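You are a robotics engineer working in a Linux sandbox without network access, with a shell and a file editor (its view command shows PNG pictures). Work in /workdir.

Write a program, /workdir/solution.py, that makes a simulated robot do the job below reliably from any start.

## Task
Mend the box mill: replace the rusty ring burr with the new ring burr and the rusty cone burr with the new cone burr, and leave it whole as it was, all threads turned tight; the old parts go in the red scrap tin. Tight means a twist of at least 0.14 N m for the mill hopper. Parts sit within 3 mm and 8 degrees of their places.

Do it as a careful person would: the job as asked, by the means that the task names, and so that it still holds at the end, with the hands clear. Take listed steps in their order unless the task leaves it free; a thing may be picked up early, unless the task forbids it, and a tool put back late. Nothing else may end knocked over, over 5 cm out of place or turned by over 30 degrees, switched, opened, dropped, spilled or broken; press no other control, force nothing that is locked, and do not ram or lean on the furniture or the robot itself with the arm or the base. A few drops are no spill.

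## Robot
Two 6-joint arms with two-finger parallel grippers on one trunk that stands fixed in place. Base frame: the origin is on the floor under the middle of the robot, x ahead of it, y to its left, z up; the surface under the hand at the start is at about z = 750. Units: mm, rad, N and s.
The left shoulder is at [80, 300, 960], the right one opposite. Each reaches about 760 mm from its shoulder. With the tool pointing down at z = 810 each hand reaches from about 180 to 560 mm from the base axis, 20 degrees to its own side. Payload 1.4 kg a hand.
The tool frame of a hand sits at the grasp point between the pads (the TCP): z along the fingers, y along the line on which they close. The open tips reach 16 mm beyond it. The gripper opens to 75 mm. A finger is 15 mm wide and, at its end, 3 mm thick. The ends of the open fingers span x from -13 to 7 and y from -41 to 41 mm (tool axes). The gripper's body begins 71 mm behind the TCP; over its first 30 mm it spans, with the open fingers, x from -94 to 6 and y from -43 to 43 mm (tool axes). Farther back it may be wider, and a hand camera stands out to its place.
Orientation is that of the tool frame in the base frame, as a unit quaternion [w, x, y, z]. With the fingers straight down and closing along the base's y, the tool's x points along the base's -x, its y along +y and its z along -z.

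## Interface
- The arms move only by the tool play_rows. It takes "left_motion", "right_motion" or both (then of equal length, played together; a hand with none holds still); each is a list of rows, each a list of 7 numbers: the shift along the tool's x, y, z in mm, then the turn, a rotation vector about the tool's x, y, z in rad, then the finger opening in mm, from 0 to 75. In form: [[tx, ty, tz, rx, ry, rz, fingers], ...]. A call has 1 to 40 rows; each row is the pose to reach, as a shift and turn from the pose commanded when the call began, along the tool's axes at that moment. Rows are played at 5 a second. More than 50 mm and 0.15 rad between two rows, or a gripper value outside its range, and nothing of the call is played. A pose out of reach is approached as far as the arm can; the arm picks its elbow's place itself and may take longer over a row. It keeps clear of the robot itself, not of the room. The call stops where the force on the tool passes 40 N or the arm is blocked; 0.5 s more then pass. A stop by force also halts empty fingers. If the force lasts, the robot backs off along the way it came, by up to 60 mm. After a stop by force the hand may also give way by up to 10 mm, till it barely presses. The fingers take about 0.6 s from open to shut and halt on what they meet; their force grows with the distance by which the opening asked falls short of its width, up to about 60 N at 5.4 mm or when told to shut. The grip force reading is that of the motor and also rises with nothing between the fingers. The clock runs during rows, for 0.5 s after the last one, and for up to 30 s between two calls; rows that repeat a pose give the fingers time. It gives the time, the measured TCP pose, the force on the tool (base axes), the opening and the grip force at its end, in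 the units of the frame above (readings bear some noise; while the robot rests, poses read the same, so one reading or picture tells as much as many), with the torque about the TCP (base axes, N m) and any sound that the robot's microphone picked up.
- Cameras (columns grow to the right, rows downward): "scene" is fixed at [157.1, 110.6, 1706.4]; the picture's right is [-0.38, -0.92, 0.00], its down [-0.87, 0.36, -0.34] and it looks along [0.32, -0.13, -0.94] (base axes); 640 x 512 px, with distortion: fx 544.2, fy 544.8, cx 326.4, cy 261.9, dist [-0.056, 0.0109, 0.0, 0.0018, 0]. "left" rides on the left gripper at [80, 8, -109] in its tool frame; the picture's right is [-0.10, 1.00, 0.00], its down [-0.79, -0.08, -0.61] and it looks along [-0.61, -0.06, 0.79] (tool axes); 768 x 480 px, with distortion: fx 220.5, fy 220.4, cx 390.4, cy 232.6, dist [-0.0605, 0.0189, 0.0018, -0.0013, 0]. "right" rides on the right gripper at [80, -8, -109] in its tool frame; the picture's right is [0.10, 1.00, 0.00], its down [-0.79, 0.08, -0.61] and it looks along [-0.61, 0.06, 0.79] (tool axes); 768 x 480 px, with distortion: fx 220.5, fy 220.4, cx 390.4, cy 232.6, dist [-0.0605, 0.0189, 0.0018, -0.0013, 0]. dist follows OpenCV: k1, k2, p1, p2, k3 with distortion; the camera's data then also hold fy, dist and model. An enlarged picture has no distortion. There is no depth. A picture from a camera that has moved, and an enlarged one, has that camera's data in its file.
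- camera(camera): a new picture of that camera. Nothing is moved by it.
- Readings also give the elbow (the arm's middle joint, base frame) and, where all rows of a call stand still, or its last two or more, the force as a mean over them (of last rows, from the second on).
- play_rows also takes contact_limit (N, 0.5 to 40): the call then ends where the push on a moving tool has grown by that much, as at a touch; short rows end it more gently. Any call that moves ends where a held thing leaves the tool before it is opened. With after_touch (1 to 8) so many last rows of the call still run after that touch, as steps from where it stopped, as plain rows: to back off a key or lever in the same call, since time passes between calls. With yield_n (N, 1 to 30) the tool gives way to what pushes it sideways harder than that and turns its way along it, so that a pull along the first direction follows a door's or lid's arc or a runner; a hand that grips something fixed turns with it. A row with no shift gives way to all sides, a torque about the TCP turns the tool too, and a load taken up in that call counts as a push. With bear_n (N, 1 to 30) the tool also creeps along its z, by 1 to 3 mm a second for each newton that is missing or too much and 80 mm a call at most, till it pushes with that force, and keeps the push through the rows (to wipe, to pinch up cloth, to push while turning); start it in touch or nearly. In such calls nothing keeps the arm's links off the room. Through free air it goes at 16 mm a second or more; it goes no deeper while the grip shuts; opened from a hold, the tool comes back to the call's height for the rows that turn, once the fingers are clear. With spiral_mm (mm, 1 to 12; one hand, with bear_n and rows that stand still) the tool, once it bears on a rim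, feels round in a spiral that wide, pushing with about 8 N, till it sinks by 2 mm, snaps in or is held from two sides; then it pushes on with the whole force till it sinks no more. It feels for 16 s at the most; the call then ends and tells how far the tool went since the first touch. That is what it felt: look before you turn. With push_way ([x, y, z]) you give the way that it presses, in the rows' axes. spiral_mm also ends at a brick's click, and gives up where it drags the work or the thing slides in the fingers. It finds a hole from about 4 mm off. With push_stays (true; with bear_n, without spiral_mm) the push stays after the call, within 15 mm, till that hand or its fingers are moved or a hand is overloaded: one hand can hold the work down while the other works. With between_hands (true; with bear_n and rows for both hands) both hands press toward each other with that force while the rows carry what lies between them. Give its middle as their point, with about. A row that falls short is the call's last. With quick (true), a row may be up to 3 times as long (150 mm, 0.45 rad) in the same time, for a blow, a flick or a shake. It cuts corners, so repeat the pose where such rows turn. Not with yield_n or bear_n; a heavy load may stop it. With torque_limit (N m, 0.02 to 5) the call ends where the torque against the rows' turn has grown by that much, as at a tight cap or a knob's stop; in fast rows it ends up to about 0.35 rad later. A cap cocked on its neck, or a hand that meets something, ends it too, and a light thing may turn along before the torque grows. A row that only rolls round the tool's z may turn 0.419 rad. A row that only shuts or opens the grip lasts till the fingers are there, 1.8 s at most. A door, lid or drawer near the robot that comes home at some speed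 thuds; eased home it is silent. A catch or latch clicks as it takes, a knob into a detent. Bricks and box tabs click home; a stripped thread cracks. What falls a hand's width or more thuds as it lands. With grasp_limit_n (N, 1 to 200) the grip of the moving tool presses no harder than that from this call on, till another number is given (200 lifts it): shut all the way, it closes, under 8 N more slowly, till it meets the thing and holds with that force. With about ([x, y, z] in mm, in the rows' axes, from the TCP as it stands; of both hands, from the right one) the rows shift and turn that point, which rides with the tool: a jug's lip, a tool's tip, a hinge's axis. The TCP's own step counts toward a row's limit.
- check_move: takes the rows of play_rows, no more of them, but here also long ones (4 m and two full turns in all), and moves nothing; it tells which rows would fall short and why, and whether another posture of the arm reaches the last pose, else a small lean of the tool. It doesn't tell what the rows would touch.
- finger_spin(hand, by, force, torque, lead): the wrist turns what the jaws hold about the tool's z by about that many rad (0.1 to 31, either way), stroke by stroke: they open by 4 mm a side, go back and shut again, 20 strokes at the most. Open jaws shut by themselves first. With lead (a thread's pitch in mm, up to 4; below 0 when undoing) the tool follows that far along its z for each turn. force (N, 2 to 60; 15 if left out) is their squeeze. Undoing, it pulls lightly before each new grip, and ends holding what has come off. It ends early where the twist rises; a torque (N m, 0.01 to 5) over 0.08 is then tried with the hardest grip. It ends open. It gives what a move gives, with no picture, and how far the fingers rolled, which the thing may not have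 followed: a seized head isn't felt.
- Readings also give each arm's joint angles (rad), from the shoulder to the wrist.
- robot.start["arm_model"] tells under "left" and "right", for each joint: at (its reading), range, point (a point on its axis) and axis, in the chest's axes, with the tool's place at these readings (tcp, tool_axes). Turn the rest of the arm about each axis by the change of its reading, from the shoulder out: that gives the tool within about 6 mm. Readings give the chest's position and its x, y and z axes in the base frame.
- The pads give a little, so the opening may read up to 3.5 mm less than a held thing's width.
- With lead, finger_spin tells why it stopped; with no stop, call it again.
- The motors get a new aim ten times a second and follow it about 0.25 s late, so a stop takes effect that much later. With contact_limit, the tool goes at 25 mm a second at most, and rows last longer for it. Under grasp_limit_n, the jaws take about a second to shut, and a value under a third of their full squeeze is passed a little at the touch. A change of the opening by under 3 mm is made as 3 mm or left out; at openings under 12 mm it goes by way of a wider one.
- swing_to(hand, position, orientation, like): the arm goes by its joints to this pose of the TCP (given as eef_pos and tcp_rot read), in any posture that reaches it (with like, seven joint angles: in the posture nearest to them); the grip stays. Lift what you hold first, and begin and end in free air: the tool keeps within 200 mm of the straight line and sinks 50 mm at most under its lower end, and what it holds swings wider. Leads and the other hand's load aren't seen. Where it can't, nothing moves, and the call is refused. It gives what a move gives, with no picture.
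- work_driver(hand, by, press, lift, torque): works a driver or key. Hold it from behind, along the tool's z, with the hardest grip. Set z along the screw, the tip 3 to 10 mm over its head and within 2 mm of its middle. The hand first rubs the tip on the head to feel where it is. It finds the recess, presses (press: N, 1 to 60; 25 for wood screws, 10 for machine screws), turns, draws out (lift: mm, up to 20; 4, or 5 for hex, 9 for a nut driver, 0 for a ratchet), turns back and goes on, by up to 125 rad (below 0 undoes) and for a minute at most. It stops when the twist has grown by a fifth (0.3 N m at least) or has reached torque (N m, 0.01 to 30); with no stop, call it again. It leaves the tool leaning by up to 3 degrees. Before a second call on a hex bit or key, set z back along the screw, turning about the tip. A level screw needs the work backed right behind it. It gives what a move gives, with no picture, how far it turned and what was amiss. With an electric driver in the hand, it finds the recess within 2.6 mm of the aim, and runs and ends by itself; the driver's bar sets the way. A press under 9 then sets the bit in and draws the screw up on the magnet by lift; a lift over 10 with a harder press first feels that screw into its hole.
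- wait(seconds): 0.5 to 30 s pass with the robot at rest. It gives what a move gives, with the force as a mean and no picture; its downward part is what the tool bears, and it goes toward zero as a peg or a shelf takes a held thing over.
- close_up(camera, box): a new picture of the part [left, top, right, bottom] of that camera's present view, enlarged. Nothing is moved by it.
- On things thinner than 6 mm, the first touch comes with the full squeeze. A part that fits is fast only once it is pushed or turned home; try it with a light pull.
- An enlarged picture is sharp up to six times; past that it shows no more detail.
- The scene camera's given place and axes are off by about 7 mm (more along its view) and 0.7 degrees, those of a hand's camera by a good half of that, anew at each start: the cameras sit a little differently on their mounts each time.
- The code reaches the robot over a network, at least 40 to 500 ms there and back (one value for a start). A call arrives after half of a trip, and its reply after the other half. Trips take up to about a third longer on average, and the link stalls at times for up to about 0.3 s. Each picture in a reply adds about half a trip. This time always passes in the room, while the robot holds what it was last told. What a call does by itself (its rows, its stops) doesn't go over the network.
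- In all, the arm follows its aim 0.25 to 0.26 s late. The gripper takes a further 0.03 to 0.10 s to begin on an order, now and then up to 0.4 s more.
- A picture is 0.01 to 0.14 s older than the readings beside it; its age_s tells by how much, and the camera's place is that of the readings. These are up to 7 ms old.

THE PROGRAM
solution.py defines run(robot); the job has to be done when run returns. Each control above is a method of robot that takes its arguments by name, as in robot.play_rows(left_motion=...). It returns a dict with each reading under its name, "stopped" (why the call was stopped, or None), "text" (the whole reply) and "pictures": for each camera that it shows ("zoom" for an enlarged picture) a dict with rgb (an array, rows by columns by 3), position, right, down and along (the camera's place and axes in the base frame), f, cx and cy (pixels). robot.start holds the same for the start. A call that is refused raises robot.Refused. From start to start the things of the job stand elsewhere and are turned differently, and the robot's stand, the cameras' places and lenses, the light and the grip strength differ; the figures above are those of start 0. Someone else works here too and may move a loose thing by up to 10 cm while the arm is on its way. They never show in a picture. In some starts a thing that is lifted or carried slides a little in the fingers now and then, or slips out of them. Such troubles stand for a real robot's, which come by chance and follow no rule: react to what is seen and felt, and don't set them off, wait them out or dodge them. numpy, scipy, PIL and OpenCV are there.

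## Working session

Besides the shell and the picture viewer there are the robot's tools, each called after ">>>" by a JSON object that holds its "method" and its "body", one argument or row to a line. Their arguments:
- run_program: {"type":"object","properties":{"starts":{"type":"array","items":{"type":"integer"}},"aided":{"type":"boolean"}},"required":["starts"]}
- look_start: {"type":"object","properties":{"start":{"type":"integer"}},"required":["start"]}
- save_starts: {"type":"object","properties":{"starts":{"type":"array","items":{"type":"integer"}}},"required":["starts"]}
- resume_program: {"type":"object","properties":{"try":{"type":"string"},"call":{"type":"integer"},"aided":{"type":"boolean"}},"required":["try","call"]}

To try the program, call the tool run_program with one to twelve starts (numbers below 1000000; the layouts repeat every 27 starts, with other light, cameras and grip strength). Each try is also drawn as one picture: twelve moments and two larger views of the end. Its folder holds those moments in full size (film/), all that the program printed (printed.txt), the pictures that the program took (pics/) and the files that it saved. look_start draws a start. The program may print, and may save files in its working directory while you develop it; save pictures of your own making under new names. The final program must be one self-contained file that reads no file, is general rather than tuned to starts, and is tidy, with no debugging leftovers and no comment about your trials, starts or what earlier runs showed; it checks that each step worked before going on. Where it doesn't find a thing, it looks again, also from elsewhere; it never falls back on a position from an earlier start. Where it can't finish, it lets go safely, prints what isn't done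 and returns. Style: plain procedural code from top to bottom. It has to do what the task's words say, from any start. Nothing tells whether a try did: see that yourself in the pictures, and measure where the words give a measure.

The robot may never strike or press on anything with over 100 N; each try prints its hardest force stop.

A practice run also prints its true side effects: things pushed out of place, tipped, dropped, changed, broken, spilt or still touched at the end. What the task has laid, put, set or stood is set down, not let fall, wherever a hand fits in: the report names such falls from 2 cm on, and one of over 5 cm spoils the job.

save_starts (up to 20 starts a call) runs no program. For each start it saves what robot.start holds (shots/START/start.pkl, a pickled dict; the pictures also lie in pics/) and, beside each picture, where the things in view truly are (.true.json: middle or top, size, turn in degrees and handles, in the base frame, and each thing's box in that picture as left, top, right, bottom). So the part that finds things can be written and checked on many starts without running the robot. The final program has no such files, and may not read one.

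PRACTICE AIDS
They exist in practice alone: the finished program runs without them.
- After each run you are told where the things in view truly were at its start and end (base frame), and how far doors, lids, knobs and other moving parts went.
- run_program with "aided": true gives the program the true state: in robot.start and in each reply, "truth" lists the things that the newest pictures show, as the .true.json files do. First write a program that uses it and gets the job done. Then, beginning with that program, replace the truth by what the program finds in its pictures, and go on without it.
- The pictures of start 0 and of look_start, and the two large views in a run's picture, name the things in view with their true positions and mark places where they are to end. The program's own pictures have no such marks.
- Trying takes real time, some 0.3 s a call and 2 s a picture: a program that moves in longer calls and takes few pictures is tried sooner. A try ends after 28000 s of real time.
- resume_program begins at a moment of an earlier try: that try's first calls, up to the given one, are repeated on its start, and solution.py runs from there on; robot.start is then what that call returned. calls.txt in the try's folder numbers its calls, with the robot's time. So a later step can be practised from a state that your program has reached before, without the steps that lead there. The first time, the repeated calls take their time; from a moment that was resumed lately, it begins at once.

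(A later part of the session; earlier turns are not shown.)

```bash
cd /workdir; cat src/f_room.py src/g_see.py
```

```text
# ---------------------------------------------------------------- keeping clear

BODY = faces([block((-200, 178), (-478, 478), (815, 858))]
             + [drum(50, 850, 50, 1100) + [60, 300 * side, 0] for side in SIDE.values()])
TABLE_TOP = faces([block((-2000, 2000), (-2000, 2000), (0, TABLE))])
HOVER = 40  # the hand waits this far over its goal while it looks
ALOFT = 167  # with its foot at this height over the mill's, a part clears the spindle


def hand_balls(width):
    """The hand as balls (x, y, z, radius) in the tool frame; all but the fingertips have a margin."""
    balls = [(x, y, z, 17) for x in (-84, -57, -31, -4) for y in (-32, -11, 11, 32) for z in (-82, -94)]
    balls += [(-44, 0, -125, 36), (-44, 0, -160, 36), (10, 0, -135, 12), (35, 0, -130, 12), (60, 0, -125, 12), (88, 0, -119, 27)]
    for z, back, thick in ((14.5, -7.5, 3), (12.5, -9.7, 3), (9, -12, 3.6), (4, -15.5, 4.6), (-2, -19.6, 6), (-10, -25, 8),
                           (-20, -32, 12), (-33, -43, 18), (-48, -62, 24), (-62, -88, 28)):
        front = 5.5 if z > 14 else 7
        for x in np.linspace(back + thick / 2, front - thick / 2, 5):
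            balls += [(x, s * (width + thick) / 2, z, thick / 2) for s in (1, -1)]
    return np.array(balls, float)


def load_balls(name, grip):
    points = apply(grip, np.vstack([model(name)['corners'], np.zeros(3)]))
    return np.c_[points, np.zeros(len(points))]


def arm_balls(hand, pose, balls):
    """The balls of the hand in this pose, with those of forearm and wrist, in the base frame."""
    (_, elbow, fore, wrist), R = linkage(hand, joints_for(hand, pose))
    arm = np.vstack([np.linspace(elbow, fore, 6), wrist, wrist + 55 * R[:, 0]])
    return np.vstack([np.c_[apply(pose, balls[:, :3]), balls[:, 3]], np.c_[arm, np.full(len(arm), 44)]])


def fence(points, margin, slope=0.0):
    """A solid round these points, wider by the margin, and by the slope with height."""
    ways = np.array([level(k * np.pi / 7) for k in range(14)])
    return np.c_[ways - slope * Z, slope * TABLE - margin - (ways @ np.transpose(points)).max(1)][None]


def obstacles(hand, skip=()):
    """The solids that this arm must keep out of; the first is the known room, which it must keep in."""
    other, = set(SIDE) - {hand}
    known = [S['poses'][name][1] for name in (*BIG, *skip) if name in S['poses']]
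    known += [shoulder + 160 * level(swing) for shoulder in SHOULDER.values() for swing in (-0.7, 0, 0.7, np.pi)]
    idle = arm_balls(other, parked(other) if other == S['busy'] else tool(other), hand_balls(75))
    extent = np.c_[(idle[:, :3] - idle[:, 3:]).min(0), (idle[:, :3] + idle[:, 3:]).max(0)]
    return np.vstack([fence(known, 140, 0.3), TABLE_TOP, BODY, faces([block(*extent)]), *solids_about(skip)])


def clearances(hand, pose, balls, solids):
    balls = arm_balls(hand, pose, balls)
    away = distances(solids, balls[:, :3])
    away[0] *= -1
    return (away - balls[:, 3]).min(1)


def crowding(hand, pose, balls, solids):
    """How near the arm comes to things in this pose: zero in the open, infinite at a touch."""
    room = clearances(hand, pose, balls, solids)
    return (4 / room - 0.08).clip(min=0).sum() if room.min() > 1 else np.inf


def raised(hand, pose, height):
    """The pose lifted toward this height, and drawn in or out as far as the arm needs for that."""
    outward = level(bearing(hand, pose[1]))
    steps = np.array([up * Z + out * outward for up in np.linspace(0, max(height - pose[1][2], 0), 8)
                      for out in range(-250, 110, 10)])
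    cost = abs(steps @ outward) - 3 * steps[:, 2] + 10 * strain(hand, shifted(pose, steps)).clip(max=100)
    return shifted(pose, steps[cost.argmin()])


def route(hand, start, goal, height):
    """Up, across by the joints and down; a corner is given twice, or the arm would cut it."""
    first, last = raised(hand, start, height), raised(hand, goal, height)
    a, b = (joints_for(hand, pose) + S['offsets'][hand] for pose in (first, last))
    fine = [forward(hand, q) for q in np.linspace(a, b, 21)]
    steps = np.array([gap(*pair) for pair in zip(fine, fine[1:])]) / np.repeat([40, 0.13], 3)
    n = int(20 * np.linalg.norm(steps.reshape(-1, 3), axis=1).max()) + 1
    return line(start, first, 30) + [forward(hand, q) for q in np.linspace(a, b, n + 1)] + line(last, goal, 30)


def lookout(hand, swing=0.0, tilt=0.35):
    return pointing(swing, tilt), SHOULDER[hand] + 40 * Z + 290 * level(swing)


def parked(hand):
    return lookout(hand, 0.5 * SIDE[hand])


def travel(hand, goal):
    """Take the tool to the goal by the lowest way that keeps clear; the other arm first gets out of the way."""
    if S['busy'] != hand:
        travel(S['busy'], parked(S['busy']))
        S['busy'] = hand
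    start, solids = tool(hand), obstacles(hand)
    if norm(gap(start, goal) / np.repeat([5, 0.03], 3)) < 1:
        return
    if np.isnan([joints_for(hand, start), joints_for(hand, goal)]).any():
        raise Trouble('a pose is out of reach')
    balls = np.vstack([hand_balls(opening(hand)), hand_balls(max(S['fingers'][hand], opening(hand)))]
                      + [load_balls(*S['held'][hand]) for _ in S['held'].keys() & {hand}])
    ends = np.minimum(*(clearances(hand, pose, balls, solids) for pose in (start, goal)))
    for margin in (30, 14, 6, 1):
        for rise in range(0, 260, 25):
            poses = route(hand, start, goal, max(start[1][2], goal[1][2]) + rise)
            fine = (pose for a, b in zip([start] + poses, poses) for pose in line(a, b, 15, 0.07))
            if all(slack(joints_for(hand, pose)) > 0
                   and (clearances(hand, pose, balls, solids) > np.minimum(ends - 2, margin)).all() for pose in fine):
                dbg('travel', hand, goal[1], 'rise', rise, 'margin', margin, 'rows', len(poses))
                follow(hand, poses)
                return
    raise Trouble('the %s arm finds no clear way' % hand)


def look_at(hand, point, away, yaw=0.0, tilt=0.2):
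    """Go where the camera has a free view of the point: the fingers aim at it, as near to this attitude as may be."""
    ahead, solids = bearing(hand, point), obstacles(hand)
    balls = np.vstack([hand_balls(75)] + [load_balls(*S['held'][hand]) for _ in S['held'].keys() & {hand}])
    screens = [placed(BODY, IDENTITY, -12)] + [s for s in solids_about() if distances(s, point[None]).min() > 20]
    views = []
    for tip in np.arange(-50, 55, 5) * DEG:
        for turn in (0, -0.4, 0.4, -0.8, 0.8, -1.3, 1.3):
            R = rot(-tip * level(ahead + np.pi / 2)) @ pointing(ahead + yaw + turn, tilt)
            for more in (0, 30, 60, 100):
                pose = R, point - (away + more) * R[:, 2]
                views.append((6 * tip ** 2 + 2 * turn ** 2 + more / 60 + strain(hand, pose), pose))
    for cost, pose in sorted(views, key=lambda view: view[0]):
        if cost < np.inf and clearances(hand, pose, balls, solids).min() > 20:
            if not hidden(point[None], chain(pose, S['mount'][hand])[1], np.vstack(screens))[0]:
                if hand not in S['held']:
                    S['fingers'][hand] = 75.0
                travel(hand, pose)
                return
    raise Trouble('the %s hand has no view of a place' % hand)


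# ---------------------------------------------------------------- looking

def mounted(hand, pic, skip):
    """Give the picture its camera's true pose, and note all that blocks its view but the things to skip."""
    here = tool(hand)
    blockers = [placed(hand_solids(opening(hand)), here), placed(BODY, IDENTITY, -15), *solids_about(skip, -2)]
    if hand in S['held'] and S['held'][hand][0] not in skip:
        name, grip = S['held'][hand]
        blockers.append(placed(model(name)['solids'], chain(here, grip), 1))
    return dict(pic, pose=chain(here, S['mount'][hand]), blockers=np.vstack(blockers))


def close_up(hand, point, half, skip=()):
    """An enlarged picture that takes in half a width of so many mm round the point."""
    view = mounted(hand, S['views'][hand], skip)
    rows, columns = view['rgb'].shape[:2]
    slant = unit(point - view['pose'][1]) @ view['pose'][0][:, 2]
    reach = np.clip(half * px_per_mm(view, point) / max(slant, 0.5), rows / 12, rows / 2) * np.array([columns / rows, 1])
    centre = np.clip(project(view, point)[0], reach, [columns, rows] - reach)
    box = [int(round(v)) for v in (*(centre - reach), *(centre + reach))]
    return mounted(hand, as_picture(act('close_up', camera=hand, box=box)['pictures']['zoom']), skip)


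def measure_mount(hand):
    """Find the camera's true place on the hand from its view of the open fingers."""
    pic = close_up(hand, tool(hand)[1], 40)
    pic.update(pose=S['mount'][hand], blockers=np.zeros((0, 14, 4)))
    edges, axes = finger_edges(opening(hand)), pic['pose'][0]
    guesses = [shifted(IDENTITY, depth * axes[:, 2]) for depth in range(-16, 17, 2)]
    score, pose = match(pic, lambda eye: edges, guesses, 14, 0.5, (4, 0.3), axes)
    dbg('mount', hand, score, pose[1])
    if score > S['mount score'][hand]:
        S['mount'][hand], S['mount score'][hand] = chain(inverse(pose), S['mount'][hand]), score


def measure_roughly(hand, name, pose):
    """A big thing's score and pose, where the arm's own pose may be some degrees off."""
    pic = close_up(hand, middle(name, pose), model(name)['size'] + 35, [name] + riders(name))
    guesses = [turned(shifted(pose, rise * Z), rot(yaw * DEG * Z), pose[1])
               for yaw in (-10, -5, 0, 5, 10) for rise in (-14, 0, 14)]
    score, found = match(pic, model(name)['edges'], guesses, 38, 1.5, (30, 5))
    dbg_fit('rough', name, pic, score, pose, found)
    return score, found


def measure(hand, name, pose, reach):
    """A thing's score and pose in a close-up of where it is thought to be."""
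    shape = model(name)
    pic = close_up(hand, middle(name, pose), shape['size'] + reach / 2, [name] + riders(name))
    if name in BIG:
        guesses = [turned(levelled(pose), rot(yaw * DEG * Z), pose[1]) for yaw in (-4, 0, 4)]
        score, found = match(pic, shape['edges'], guesses, reach, 1, (4, (0.6, 0.6, 3)))
    else:
        spreads = (4, 4, 2), (4, 4, 5 if name == 'crank' else 1e-3)
        score, found = preferring([match(pic, shape['edges'], [shifted(way, rise * Z) for rise in (-3, 0, 3)], reach, 0.7, spreads)
                                   for way in either_way_up(name, pose)])
        score *= min(1, in_view(pic, shape['edges'], found) / 0.5)
    dbg_fit('measure', name, pic, score, pose, found)
    return score, found


def sight(hand, name, reach):
    """Make sure that a thing is where it is thought to be, and take its pose anew."""
    score, pose = measure(hand, name, S['poses'][name], reach)
    if score < model(name)['sure']:
        S['unsure'].add(name)
        raise Trouble('the %s is not where it was' % name)
    note(name, pose)


def see_held(hand):
    """Measure how the part sits in the fingers; it may have slid or swung."""
    name, grip = S['held'][hand]
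    shape, pose = model(name), chain(tool(hand), grip)
    pic = close_up(hand, middle(name, pose), shape['size'] + 8, [name])
    closing, pads = tool(hand)[0][:, 1], apply(tool(hand), 8 * Z)
    slid = [shifted(turned(pose, rot(swing * DEG * closing), pads), -sunk * Z) for swing in range(-24, 25, 8) for sunk in (0, 4, 8)]
    spreads, axes = (2, (3, 3, 3 if name == 'crank' else 1e-3)), pic['pose'][0]
    score, found = preferring([match(pic, shape['edges'], [way], 4, 0.6, spreads, axes) for way in either_way_up(name, pose)]
                              + [match(pic, shape['edges'], slid, 6, 0.6, spreads, axes)])
    dbg_fit('held', name, pic, score, pose, found)
    if score > shape['sure'] - 0.05:
        S['held'][hand], S['poses'][name] = (name, chain(inverse(tool(hand)), found)), found


# ---------------------------------------------------------------- finding the big things

GRID = np.dstack([*np.mgrid[40:760:4, -720:720:4], np.full((180, 360), TABLE)])
LOOKOUTS = (('left', 0, 0.35), ('right', 0, 0.35), ('right', -0.7, 0), ('right', 0.7, 0.35), ('left', -0.7, 0.35),
            ('left', 0.7, 0), ('left', -0.5, 0), ('right', 0.5, 0), ('right', -0.4, 0.35), ('left', 0.4, 0.35))


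def likeness(pic, name):
    """How much each point of the table looks like the red tin or the pale board; for the mill, what is in view."""
    points = (GRID + 15 * Z).reshape(-1, 3)
    shown = seen(pic, points).reshape(180, 360)
    rgb = sample(pic['rgb'].astype(np.float32), project(pic, points).reshape(180, 360, 2)) + 1
    (r, g, b), light = np.moveaxis(rgb, 2, 0) / rgb.sum(2), rgb.sum(2) / np.median(rgb.sum(2)[shown])
    return shown * {'tin': (r - g - 1.5 * (g - b) - 0.05) / 0.15,
                      'board': np.minimum(2 * g - r - b + 0.03, g - b - 0.04) / 0.04 * (light - 0.7).clip(0, 0.4) / 0.4,
                      'mill': np.ones_like(r)}[name].clip(0, 1)


def apart(results, name, distance, count):
    """The first so many of these (score, pose) that differ from each other."""
    kept = []
    for score, pose in results:
        if all(norm(middle(name, pose) - middle(name, other)) > distance or pose[0][:, 2] @ other[0][:, 2] < 0.9
               for _, other in kept):
            kept.append((score, pose))
        if len(kept) == count:
            break
    return kept


def spot(hand, wide, name):
    """Look for a big thing in a wide picture, and make sure of it in a close-up."""
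    shape, colour, eye = model(name), likeness(wide, name), wide['pose'][1]
    likely = cv2.dilate(cv2.blur(colour, (17, 17)), np.ones((19, 19))) > 0.35
    likely &= (np.linalg.norm(GRID[..., :2], axis=2) < 730) & (np.linalg.norm((GRID - eye)[..., :2], axis=2) < 480)
    guesses = [(rot(yaw * DEG * Z), tile) for tile in GRID[9::18, 9::18][likely[9::18, 9::18]]
               for yaw in range(0, shape['period'], 10)]
    if not guesses:
        return
    fits = []
    for _, guess in apart(seek([wide], shape['edges'], guesses, 45, 2.5), name, 40, 6):
        ray = guess[1] - eye
        variants = [turned(shifted(guess, depth * ray), rot(yaw * DEG * Z), guess[1] + depth * ray)
                    for yaw in (-5, 0, 5) for depth in (-0.08, 0, 0.08)]
        score, pose = match(wide, shape['edges'], variants, 15, 2, (30, (3, 3, 6)))
        tint = colour[np.linalg.norm(GRID - guess[1], axis=2) < 40].sum() / 314
        dbg('  spot', name, score, tint, pose[1], lean(pose) / DEG)
        if score > 0.5 and tint > 0.35:
            fits.append((score, pose))
    for _, guess in sorted(fits, key=lambda result: -result[0])[:2]:
        score, pose = measure_roughly(hand, name, guess)
        standing = lean(pose) < 10 * DEG and abs(pose[1][2] - TABLE) < 45
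        if score > shape['sure'] + 0.05 and standing and in_view(wide, shape['edges'], pose) > 0.6:
            R, foot = turned(pose, rot(np.cross(pose[0][:, 2], Z) / 2), eye)  # half of its lean is put down to the arm
            note(name, levelled((R, eye + (foot - eye) * (eye[2] - TABLE) / (eye[2] - foot[2]))))
            return


def survey():
    """Look round until the mill, the tin and the board are all found: from here if one was lost, then from on high."""
    stations = [(hand, lookout(hand, swing, tilt)) for hand, swing, tilt in LOOKOUTS]
    for hand, station in [(S['busy'], tool(S['busy']))] * bool(S['poses']) + stations:
        if S['unsure'] & set(BIG):
            travel(hand, station)
            wide = mounted(hand, as_picture(act('camera', camera=hand)['pictures'][hand]), set(S['poses']) - {
                name for name, _ in S['held'].values()})
            for name in BIG:
                if name in S['unsure']:
                    spot(hand, wide, name)
    for name in S['unsure'] & set(BIG):
        raise Trouble('the %s is nowhere to be seen' % name)


def nearest_hand(point, hands):
    return min(hands, key=lambda hand: span(hand, point))


def inspect(name):
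    """Go and have a good look at a big thing."""
    hand = nearest_hand(middle(name), S['calibrated'])
    look_at(hand, middle(name), 160)
    score, pose = measure_roughly(hand, name, levelled(S['poses'][name]))
    if score < model(name)['sure']:
        S['unsure'].add(name)
        raise Trouble('the %s is not where it was' % name)
    note(name, levelled(pose))


# ---------------------------------------------------------------- calibrating the arms

def solve_offsets(hand, sightings, start):
    """The joints' offsets and the thing's pose that best explain some sightings of it, and the worst miss.
    A sighting holds the joint readings and the camera's pose in the thing's frame."""
    offsets, pose = np.zeros(6), start
    prior = 1 / np.square([0.8 * DEG, 1.5 * DEG, 1.5 * DEG, 3 * DEG, 2 * DEG, 3 * DEG, 30, 30, 1.5, 10 * DEG])
    for _ in range(5):
        normal, pull, misses = np.diag(prior), -prior * np.r_[offsets, gap(start, pose)[[0, 1, 2, 5]]], []
        for q, camera in sightings:
            seen_at, here = chain(chain(pose, camera), inverse(S['mount'][hand])), forward(hand, q + offsets)
            by_joints = [gap(here, forward(hand, q + offsets + 1e-5 * e)) / 1e-5 for e in np.eye(6)]
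            by_thing = [*np.eye(6)[:3], np.r_[np.cross(Z, seen_at[1] - pose[1]), Z]]
            rows, weight = np.vstack([by_joints, -np.array(by_thing)]), stiffness(1.4, 0.25)
            misses.append(gap(here, seen_at))
            normal, pull = normal + rows @ weight @ rows.T, pull + rows @ weight @ misses[-1]
        step = np.linalg.solve(normal, pull)
        offsets, pose = offsets + step[:6], nudged(pose, np.r_[step[6:9], 0, 0, step[9]])
    return offsets, pose, max(norm(miss[:3]) for miss in misses)


def calibrate(hand, name):
    """The joints read some degrees wrong: learn by how much from four views of a big thing."""
    sightings = []
    for yaw, tilt in ((0, 0.1), (-1, 0.4), (0, 0.6), (1, 0.2)):
        look_at(hand, middle(name), 150, yaw, tilt)
        if S['mount score'][hand] < 0.72:
            measure_mount(hand)
        score, pose = measure_roughly(hand, name, S['poses'][name])
        if score > model(name)['sure']:
            sightings.append((joints(hand), chain(inverse(pose), chain(tool(hand), S['mount'][hand]))))
            S['offsets'][hand], pose, miss = solve_offsets(hand, sightings, S['poses'][name])
            note(name, levelled(pose))
            dbg('offsets', hand, S['offsets'][hand] / DEG, 'miss', miss, pose[1])
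        elif not sightings:
            break
    if len(sightings) < 3 or miss > 5 or S['mount score'][hand] < 0.55:
        S['offsets'][hand] = np.zeros(6)
        S['unsure'].add(name)
        raise Trouble('the views of the %s do not agree' % name)
    S['calibrated'].append(hand)


# ---------------------------------------------------------------- finding the parts

def attitudes(name, tilts, step):
    """The part tilted by each of these angles, in all directions that look different; the crank tilts sideways."""
    axis, differs = (X, lambda tilt: True) if name == 'crank' else (Y, lambda tilt: tilt % 180)
    return [rot(yaw * DEG * Z) @ rot(tilt * DEG * axis) for tilt in tilts for yaw in range(0, 360, step if differs(tilt) else 360)]


def rests(name, point):
    """The poses in which a part may have come to rest about this point: flat, leaning on an edge, or caught on the mill."""
    shape, beyond = model(name), {big: outside(big, point) for big in BIG}
    flat = attitudes(name, (0, 90, -90), 9) if name == 'crank' else attitudes(name, shape['tilts'], 20)
    floors = [model(big)['top'][2] for big in BIG if beyond[big] < 20] + [0] * bool(min(beyond.values()) > -15)
    ways = [(floor, R) for floor in floors for R in flat]
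    for big in BIG:
        if shape is MODELS['ring'] and -25 < beyond[big] < 35:
            ways += [(0, R) for R in attitudes(name, (38, 142), 30) if R[2, 2] * R[:2, 2] @ (point - S['poses'][big][1])[:2] > 0]
    if beyond['mill'] < 5 and name == 'crank':
        ways += [(floor, R) for floor in (135, 143, 150) for R in flat]
    elif beyond['mill'] < 5:
        ways += [(floor, R) for floor in range(85, 115, 7) for R in flat + attitudes(name, (15, 30, 45), 30)]
    return [resting(name, R, point + floor * Z) for floor, R in ways]


def candidates(name, pics, centre):
    """Where these pictures most likely show the part, within a hand's length of the centre: (score, pose), the best first."""
    edges, grain = model(name)['edges'], model(name)['size'] / 21
    tiles = [centre + [x, y, 0] for x in range(-160, 161, 40) for y in range(-160, 161, 40) if np.hypot(x, y) < 170]
    others = [middle(other) for other in S['poses'] if other not in BIG and other not in S['unsure']]
    slid = [(score, pose) for score, pose in seek(pics, edges, [pose for tile in tiles for pose in rests(name, tile)], 24, grain)
            if on_spindle(pose) or all(norm(middle(name, pose) - point) > 20 for point in others)]
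    results = []
    for votes, guess in apart(slid, name, 8, 24):
        _, pose = fit(pics, edges, guess, (3, 8), grain * np.array([1.7, 1.7, 1.2, 1.2, 0.8, 0.8]))
        shown = np.array([in_view(pic, edges, pose) for pic in pics])
        scores = [fit([pic], edges, pose, (1, 1), (0.8, 0.5, 0.3, 0.3))[0] for pic in pics]
        results.append(((votes + (scores * (shown / 0.7).clip(max=1)) @ shown / max(shown.sum(), 1)) / 2, pose))
    results = apart(sorted(results, key=lambda result: -result[0]), name, 8, 3)
    dbg('  candidates', name, *[np.r_[score, middle(name, pose), lean(pose) / DEG] for score, pose in results])
    return results


def search(name):
    """Look for a part from three sides: on the mill if it was lost there, round where it was last, then farther afield."""
    for big in BIG:
        if outside(big, S['poses'][name][1]) < 60:
            inspect(big)
    last, sure = S['poses'][name][1], model(name)['sure']
    places = [last * [1, 1, 0] + (TABLE + 20) * Z + out * level(k * np.pi / 2) for k, out in enumerate((0, 0, 170, 170, 170, 170))]
    if outside('mill', last) < 30 and last[2] > TABLE + 80:
        places.insert(0, apply(S['poses']['mill'], 110 * Z))
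    for k, place in enumerate(places):
        hand, pics, results = nearest_hand(place, S['calibrated']), [], []
        if not 150 < span(hand, place) < 700:
            continue
        for yaw in (0.4, -1.2, 1.2) if k % 2 else (-0.8, 0.8, 0):
            look_at(hand, place, 150, yaw, 0.25)
            pics.append(close_up(hand, place, 150, [name]))
        for likely, guess in candidates(name, pics, place * [1, 1, 0] + TABLE * Z):
            if likely < 0.38 or results and best(results)[0] > likely + sure + 0.2:
                break
            try:
                look_at(hand, middle(name, guess), 80)
            except Trouble:
                continue
            score, pose = measure(hand, name, guess, 12)
            if score > sure and likely + score > sure + 0.55:
                results.append((likely + score, pose))
        if results:
            note(name, best(results)[1])
            return
    raise Trouble('the %s is nowhere to be seen' % name)
```

```bash
cd /workdir; cat src/h_plan.py src/i_work.py
```

```text
# ---------------------------------------------------------------- choosing grips and places
# A grip is the part's pose in the tool frame.  A goal is 'mill', 'tin', 'table' (upright) or 'side' (lying).

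SPINS = np.array([rot(yaw * DEG * Z) for yaw in range(0, 360, 10)])


def upward(point):
    """The way in which to leave a point: straight up, but slanting outward by the edge of the robot's stand."""
    beyond = BODY[0, :4] @ np.r_[point, 1]
    return Z + 0.6 * BODY[0, beyond.argmax(), :3] * (beyond.max() < 25)


def tightness(hand, name, grip=None):
    """A measure for poses of the tool: how crowded it is round this part and on the way up.
    With a grip, the part in the fingers counts too."""
    solids, fingers = obstacles(hand, [name]), hand_balls(model(name)['gape'])
    loaded = np.vstack([fingers, load_balls(name, grip)]) if grip else fingers

    def measure_at(pose):
        worst = 0
        for rise, balls in ((0, fingers), (12, loaded), (HOVER, fingers)):
            if worst < np.inf:
                worst = max(worst, crowding(hand, shifted(pose, rise * upward(pose[1])), balls, solids))
        return worst
    return measure_at


def easiest(hand, poses, costs, rise, tight):
    """Among the tool's poses, the one that is easiest to take and to leave upward: cost and pose."""
    costs = costs + np.maximum(strain(hand, poses), strain(hand, shifted(poses, rise * Z)))
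    R, p = np.broadcast_to(poses[0], costs.shape + (3, 3)), np.broadcast_to(poses[1], costs.shape + (3,))
    least, choice, tried = np.inf, None, 0
    ranks = np.unique(np.geomspace(1, np.isfinite(costs).sum() + 1, 600).astype(int).clip(max=costs.size)) - 1
    for i in zip(*np.unravel_index(np.argsort(costs, axis=None)[ranks], costs.shape)):
        if costs[i] >= least or tried > 60:
            break
        cost = costs[i] + tight((R[i], p[i]))
        tried += cost < np.inf
        if cost < least:
            least, choice = cost, (R[i], p[i])
    return least, choice


def lift_for(name):
    pose = S['poses'][name]
    return max(TABLE + ALOFT - apply(pose, model(name)['corners'])[:, 2].min(), 0) if on_spindle(pose) else HOVER


def grips(hand, name):
    """For each slant of the fingers to the part's axis, the easiest way to take it as it lies: (cost, grip)."""
    pose, tight, ways = S['poses'][name], tightness(hand, name), []
    holds, rounds = model(name)['holds'], [rot(heading(pose[0][2]) * Z) @ SPINS]
    if name == 'crank' and lean(pose) < 45 * DEG:
        holds, rounds = holds[:1], [SPINS[[k]] for k in range(36) if abs(wrap(k, 18)) <= 4]
    elif name == 'crank':  # on its side: one finger goes between hub and knob, clear of the arm
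        holds, rounds = holds[1:], [SPINS[[9, 27]]]
    for spins in rounds:
        for slant in range(-175, 185, 5):
            R = pose[0] @ spins @ pointing(0, slant * DEG)
            R = R[(R[:, 2, 2] < -0.5) & (abs(R[:, 2, 1]) < 0.45)]
            for k, (height, depth) in enumerate(holds if len(R) else ()):
                poses = R, apply(pose, height * Z) - depth * R[:, :, 2]
                cost, choice = easiest(hand, poses, 0.2 * k + 6 * R[:, 2, 1] ** 2, lift_for(name), tight)
                if choice:
                    ways.append((cost, chain(inverse(choice), pose)))
    return ways


def table_spots(name, taker):
    """Free points of the table near the things on it, and how ill each would suit the hand that comes for the part."""
    points = GRID[::5, ::5].reshape(-1, 3)
    near = distances(fence([S['poses'][big][1] for big in BIG], 180 - model(name)['size']), points)[0] < 0
    free = distances(np.vstack(solids_about([name])), points + 3 * Z).min(0) - min(model(name)['size'], 32)
    ok, away = near & (free > 12) & (points[:, 0] > 240), span(taker, points)
    costs = 30 / free.clip(12, 60) + ((away - 350) / 120) ** 2 + 4 * (abs(away - 345) > 110)
    return points[ok], costs[ok]


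def from_the_top(name, R):
    """The tool's pose, as seen from the foot of a lying part, in which it can take the part to stand it up."""
    height, depth = model(name)['holds'][0]
    turn = pointing(heading(-R[:, 2]), 35 * DEG)
    return turn, height * R[:, 2] - depth * turn[:, 2]


def ways_to_rest(hand, name, grip, goal):
    """The attitudes in which this grip can set the part down: (cost, pose over the origin).
    A part may be let go of a little askew, as it then rocks to its rest."""
    tilts = {'tin': model(name)['tilts'], 'table': (0,), 'side': model(name)['tilts'][1:2]}[goal]
    leans = (0, -10, 10, -18, 18) if name != 'crank' else (0,)
    ways = [(6 * (off * DEG) ** 2, spin @ rot((tilt + off) * DEG * grip[0][1]))
            for tilt in {*tilts, *np.negative(tilts)} for off in leans for spin in SPINS]
    if goal == 'tin':
        across = level(bearing(hand, middle('tin')) + np.pi / 2)
        ways += [(6 * tip ** 2, rot(-tip * across) @ R) for cost, R in ways if not cost for tip in (0.2, 0.4, 0.6)]
    return [(cost, resting(name, R, np.zeros(3))) for cost, R in ways if R[2] @ grip[0][2] < -0.5]


def choose_place(hand, name, grip, goal, taker):
    """The easiest pose in which to leave the part at that goal: its cost, and the pose or None."""
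    shape, hold, tight_empty = model(name), inverse(grip), tightness(hand, name)
    tight = tight_empty if goal == 'mill' else tightness(hand, name, grip)
    if goal == 'mill':
        if hand != S['worker'] or -hold[0][2, 2] < np.cos(33 * DEG):
            return np.inf, None
        mill = S['poses']['mill']
        R = mill[0] @ (S['crank turn'][None] if name == 'crank' else SPINS)
        feet, costs, rise = apply(mill, shape['home'] * Z), 0, ALOFT - shape['home']
    else:
        ways = ways_to_rest(hand, name, grip, goal)
        if goal == 'tin':
            points = apply(S['poses']['tin'], [[x, y, 4] for x in range(-44, 45, 11) for y in range(-30, 31, 10)])
            costs = np.zeros(len(points))
        else:
            points, costs = table_spots(name, taker if goal == 'table' else hand)
        if not ways or not len(points):
            return np.inf, None
        R = np.array([pose[0] for _, pose in ways])[:, None]
        feet = np.array([pose[1] for _, pose in ways])[:, None] + points
        costs, rise = np.array([cost for cost, _ in ways])[:, None] + costs, HOVER
    if goal == 'side':
        turns, shifts = (np.array(column)[:, None] for column in zip(*(from_the_top(name, pose[0]) for _, pose in ways)))
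        costs = costs + strain(hand, (turns, feet + shifts))

    def trouble(pose):
        part = chain(pose, grip)
        return tight(pose) + (tight_empty(shifted(from_the_top(name, part[0]), part[1])) if goal == 'side' else 0)

    cost, choice = easiest(hand, (R @ hold[0], feet + R @ hold[1]), costs, rise, trouble)
    return cost, choice and chain(choice, grip)


def plan(name, aim):
    """The next move of a part toward its aim: hand, grip, goal and the part's pose there."""
    taker = nearest_hand(middle('tin'), S['calibrated']) if aim == 'tin' else S['worker']
    if holder(name):
        ways = [(0, holder(name), S['held'][holder(name)][1])]
    else:
        ways = [(cost, hand, grip) for hand in S['calibrated'] for cost, grip in grips(hand, name)]
    for goal in dict.fromkeys((aim, 'table', 'side')):
        moves = []
        for cost, hand, grip in sorted(ways, key=lambda way: way[0]):
            if len(moves) < 8:
                more, pose = choose_place(hand, name, grip, goal, taker)
                if pose:
                    moves.append((-cost - more, (hand, grip, goal, pose)))
        if moves:
            dbg_plan(name, -best(moves)[0], *best(moves)[1])
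            return best(moves)[1]
    raise Trouble('no hand can move the %s' % name)


def hopper_stroke(hand, way):
    """The widest easy turn of the hand round the hopper: the tool's first pose in the mill's frame, and the angle."""
    mill, tight = S['poses']['mill'], tightness(hand, 'hopper')
    ahead = bearing(hand, mill[1]) - heading(mill[0][:, 0])
    for half in range(100, 10, -10):
        for tilt in (10, 15, 20, 25, 30):
            turns = [pointing(ahead + way * yaw * DEG, tilt * DEG) for yaw in range(-half, half + 1, 10)]
            poses = [(R, 116 * Z - 10 * R[:, 2]) for R in turns]
            if all(strain(hand, shifted(chain(mill, pose), rise * Z)) < 1.2 and tight(chain(mill, pose)) < 3
                   for pose in poses for rise in (0, HOVER)):
                dbg('stroke', half, tilt)
                return poses[0], 2 * half * DEG
    raise Trouble('the hopper is out of reach')


# ---------------------------------------------------------------- moving parts

SQUEEZE = 55


def descend(hand, name, goal):
    """Lower the open fingers round a part and shut them."""
    glide(hand, goal, 10)
    if norm(gap(tool(hand), goal)[:3]) < 8:
        settle(hand, goal, 1)
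        set_fingers(hand, 0, grasp_limit_n=SQUEEZE)
    if abs(opening(hand) - model(name)['width']) > 3:
        S['unsure'].add(name)
        raise Trouble('the fingers missed the %s' % name)


def let_go(hand, name):
    S['held'].pop(hand, None)
    set_fingers(hand, model(name)['gape'])
    glide(hand, shifted(tool(hand), HOVER * Z), 12)


def try_pull(hand):
    """Make sure by a light pull that the hopper is off its thread."""
    before = tool(hand)[1][2]
    glide(hand, shifted(tool(hand), 16 * Z), 4)
    dbg_truth('pulled %.1f' % (tool(hand)[1][2] - before), hand, 'hopper')
    if tool(hand)[1][2] < before + 5:
        glide(hand, shifted(tool(hand), -14 * Z), 4)
        let_go(hand, 'hopper')
        note_thread(THREAD - np.pi)
        raise Trouble('the hopper is not yet free')


def take(hand, name, grip):
    """Pick a part up and lift it clear."""
    S['fingers'][hand] = float(model(name)['gape'])
    goal = chain(S['poses'][name], inverse(grip))
    up, closing = upward(goal[1]), goal[0][:, 1]
    back = HOVER * (up - (up @ closing) * closing)
    for _ in range(3):
        travel(hand, shifted(goal, back))
        if on_spindle(S['poses'][name]):
            sight(hand, 'mill', 26)
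        if norm(in_mill(S['poses'][name])[1][:2]) > 2:
            sight(hand, name, 26)
        aimed, goal = goal, chain(S['poses'][name], inverse(grip))
        if strain(hand, goal) == np.inf or tightness(hand, name)(shifted(goal, 2 * Z)) == np.inf:
            raise Trouble('the %s lies otherwise than it seemed' % name)
        if norm(gap(aimed, goal)[:3]) < 5:
            break
    rise = lift_for(name)
    descend(hand, name, goal)
    dbg_truth('shut', hand, name)
    S['held'][hand] = name, chain(inverse(tool(hand)), S['poses'][name])
    lifted = shifted(tool(hand), rise * up)
    if name == 'hopper' and on_spindle(S['poses'][name]):
        try_pull(hand)
    glide(hand, lifted, 8)
    settle(hand, lifted, 2)
    see_held(hand)


def set_down(hand, name, pose, goal):
    """Stand the held part on the table or in the tin."""
    travel(hand, chain(shifted(pose, HOVER * Z), inverse(S['held'][hand][1])))
    if goal == 'tin':
        spot = chain(inverse(S['poses']['tin']), pose)
        sight(hand, 'tin', 20)
        pose = chain(S['poses']['tin'], spot)
    see_held(hand)
    grip = S['held'][hand][1]
    down = chain(pose, inverse(grip))
    if strain(hand, down) == np.inf or tightness(hand, name, grip)(shifted(down, 2 * Z)) == np.inf:
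        raise Trouble('there is no room for the %s as it is held' % name)
    glide(hand, shifted(down, 8 * Z), 10)
    settle(hand, shifted(down, 8 * Z), 1.5)
    glide(hand, shifted(down, -3 * Z), 3)
    dbg_truth('down', hand, name)
    if norm(gap(tool(hand), down)[:3]) > 14:
        raise Trouble('something is in the way of the %s' % name)
    let_go(hand, name)
    tilt = min(model(name)['tilts'], key=lambda tilt: abs(tilt * DEG - lean(pose))) * DEG
    R = rot((tilt - lean(pose)) * unit(np.cross(Z, pose[0][:, 2]))) @ pose[0]
    S['poses'][name] = resting(name, R, middle(name, pose) * [1, 1, 0] + (TABLE + 4 * (goal == 'tin')) * Z)
    sight(hand, name, 15)
    dbg_truth('left', hand, name)


def height_of(name):
    return in_mill(S['poses'][name])[1][2]


def on_axis(hand, R, height):
    """The tool's pose that holds its part on the mill's axis, turned by R and with its foot at this height."""
    return chain(chain(S['poses']['mill'], (R, height * Z)), inverse(S['held'][hand][1]))


def thread_in(hand, name, R, aside):
    """Lower the held part home; tells whether it went.  Short steps that all lead downward keep the sticky
    joints going one way, so that each step can put the aim right.  On a rim, light circling finds the way in."""
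    mouth, home = model(name)['mouth'], model(name)['home']
    settle(hand, on_axis(hand, R, max(height_of(name), mouth + 15)), 1.5)
    glide(hand, on_axis(hand, R, mouth + 12), 10)
    sight(hand, 'mill', 5)
    see_held(hand)
    for above in (9, 6, 3.5, 1.5, -6):
        glide(hand, shifted(on_axis(hand, R, mouth + above), aside), 2.5)
        if above < 4: dbg_truth('over', hand, name)
    if height_of(name) > mouth - 3:
        centre = on_axis(hand, R, height_of(name) - 1.5)
        follow(hand, [shifted(centre, min(1 + k / 6, 3.5) * level(k * np.pi / 4)) for k in range(20)] + [centre])
        dbg_truth('circled', hand, name)
    for _ in range(2):
        if home + 2 < height_of(name) < mouth - 3:
            glide(hand, on_axis(hand, R, home - 1.5), 6)
            dbg_truth('sunk', hand, name)
    return height_of(name) < home + 4


def fit_in(hand, name, pose):
    """Take the held part to its place in the mill, and let go of it there."""
    R = in_mill(pose)[0]
    travel(hand, on_axis(hand, R, ALOFT))
    sight(hand, 'mill', 20)
    see_held(hand)
    if choose_place(hand, name, S['held'][hand][1], 'mill', hand)[1] is None:
        raise Trouble('the %s has shifted in the fingers' % name)
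    S['heard'] = ''
    if not any(thread_in(hand, name, R, 0.8 * (k > 1) * level(k * np.pi / 2)) for k in range(6)):
        raise Trouble('the %s does not go in' % name)
    if name == 'crank':
        snap_on(hand)
    let_go(hand, name)
    S['poses'][name] = chain(S['poses']['mill'], (R, model(name)['home'] * Z))
    sight(hand, 'mill', 5)
    sight(hand, name, 5)
    dbg_truth('left', hand, name)


def snap_on(hand):
    """Push the crank home, ever harder until it snaps; then ease off."""
    press(hand, 30, 12)
    for _ in range(5):
        dbg_truth('pressed', hand, 'crank')
        if 'snap' in S['heard']:
            break
        if follow(hand, line(tool(hand), shifted(tool(hand), -8 * Z), 3), contact_limit=20)['stopped']:
            break
    for _ in range(2):
        press(hand, 1, 10)


def arrived(name, aim):
    pose = S['poses'][name]
    if holder(name):
        return False
    if aim == 'tin':
        return outside('tin', middle(name)) < -5 and middle(name)[2] < TABLE + 32
    if aim == 'table':
        return pose[1][2] < TABLE + 25 and lean(pose) < 10 * DEG and abs(span(S['worker'], pose[1]) - 345) < 135
    R, foot = in_mill(pose)
    if name == 'crank' and ('snap' not in S['heard'] or norm(rotvec(R @ S['crank turn'].T)) > 6 * DEG):
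        return False
    return abs(foot - model(name)['home'] * Z).max() < 3 and lean((R, foot)) < 5 * DEG


def bring(name, aim):
    """Get a part to its aim, by way of the table where one grip or one hand won't do."""
    for _ in range(5):
        if name in S['unsure']:
            search(name)
        if arrived(name, aim):
            return
        if not holder(name):
            hand, grip, _, _ = plan(name, aim)
            take(hand, name, grip)
        hand, _, goal, pose = plan(name, aim)
        if goal == 'mill':
            fit_in(hand, name, pose)
        else:
            set_down(hand, name, pose, goal)
    raise Trouble('the %s does not get there' % name)


# ---------------------------------------------------------------- the hopper's thread

def circle_hopper(hand, angle, step=0.13, **options):
    """Swing the tool round the mill's axis, along the thread; gives how far it went and whether it was stopped."""
    start, foot = tool(hand), S['poses']['mill'][1]
    poses = [shifted(turned(start, rot(a * Z), foot), a / (2 * np.pi) * PITCH * Z)
             for a in np.linspace(0, angle, int(abs(angle) / step) + 2)[1:]]
    stopped = follow(hand, poses, **options)['stopped']
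    return angle / 2 + wrap(gap(start, tool(hand))[5] - angle / 2), stopped


def grip_hopper(hand, start, back):
    """Take the hopper at the start of a stroke: from afar, or by opening and swinging back."""
    if back:
        set_fingers(hand, 75)
        circle_hopper(hand, back)
        sight(hand, 'mill', 5)
    else:
        S['fingers'][hand] = 75.0
        for _ in range(2):
            travel(hand, shifted(chain(S['poses']['mill'], start), HOVER * Z))
            sight(hand, 'mill', 20)
    descend(hand, 'hopper', chain(S['poses']['mill'], start))


def note_thread(angle):
    S['thread'] = angle
    rise = np.clip(angle - THREAD, -THREAD, 0) / (2 * np.pi) * PITCH
    S['poses']['hopper'] = chain(S['poses']['mill'], shifted(IDENTITY, (MODELS['hopper']['home'] + rise) * Z))


def unscrew_hopper():
    """Turn the hopper a little farther than its thread is long."""
    hand, went = S['worker'], 0
    start, stroke = hopper_stroke(hand, 1)
    while S['thread'] < THREAD + 0.3:
        grip_hopper(hand, start, -went)
        went, _ = circle_hopper(hand, np.clip(THREAD + 0.6 - S['thread'], 0.8, stroke))
        note_thread(S['thread'] + went)
        dbg_truth('turned', hand, 'hopper')
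    let_go(hand, 'hopper')
    sight(hand, 'mill', 5)


def tighten_hopper():
    """Turn the hopper down until it twice withstands a twist well over the one asked for."""
    hand, went, stops = S['worker'], 0, 0
    start, stroke = hopper_stroke(hand, -1)
    while stops < 2:
        if S['thread'] < -np.pi:
            raise Trouble('the hopper does not get tight')
        grip_hopper(hand, start, went)
        went, mill = 0, S['poses']['mill']
        while stops < 2 and went < stroke - 0.35:
            far = S['thread'] > 1.2 and not stops
            angle = min(stroke - went, S['thread'] - 0.8 if far else 0.5)
            turn, stopped = circle_hopper(hand, -angle, 0.13 if far else 0.04, torque_limit=0.35)
            went, stops = went - turn, stops + 1 if stopped else 0
            note_thread(S['thread'] + turn)
            dbg_truth('turned %.2f %s' % (turn, stopped), hand, 'hopper')
            if not far:
                sight(hand, 'mill', 5)
                if abs(gap(mill, S['poses']['mill'])[5]) > 4 * DEG:
                    stops = 2
    let_go(hand, 'hopper')
    sight(hand, 'mill', 5)
    sight(hand, 'hopper', 5)
    left = (in_mill(S['poses']['hopper'])[1][2] - MODELS['ring']['home']) / PITCH * 2 * np.pi
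    dbg('left', left)
    if left > 0.55 * THREAD:
        note_thread(min(left, THREAD))
        raise Trouble('the hopper is stuck high on its thread')
    note_thread(0)
```

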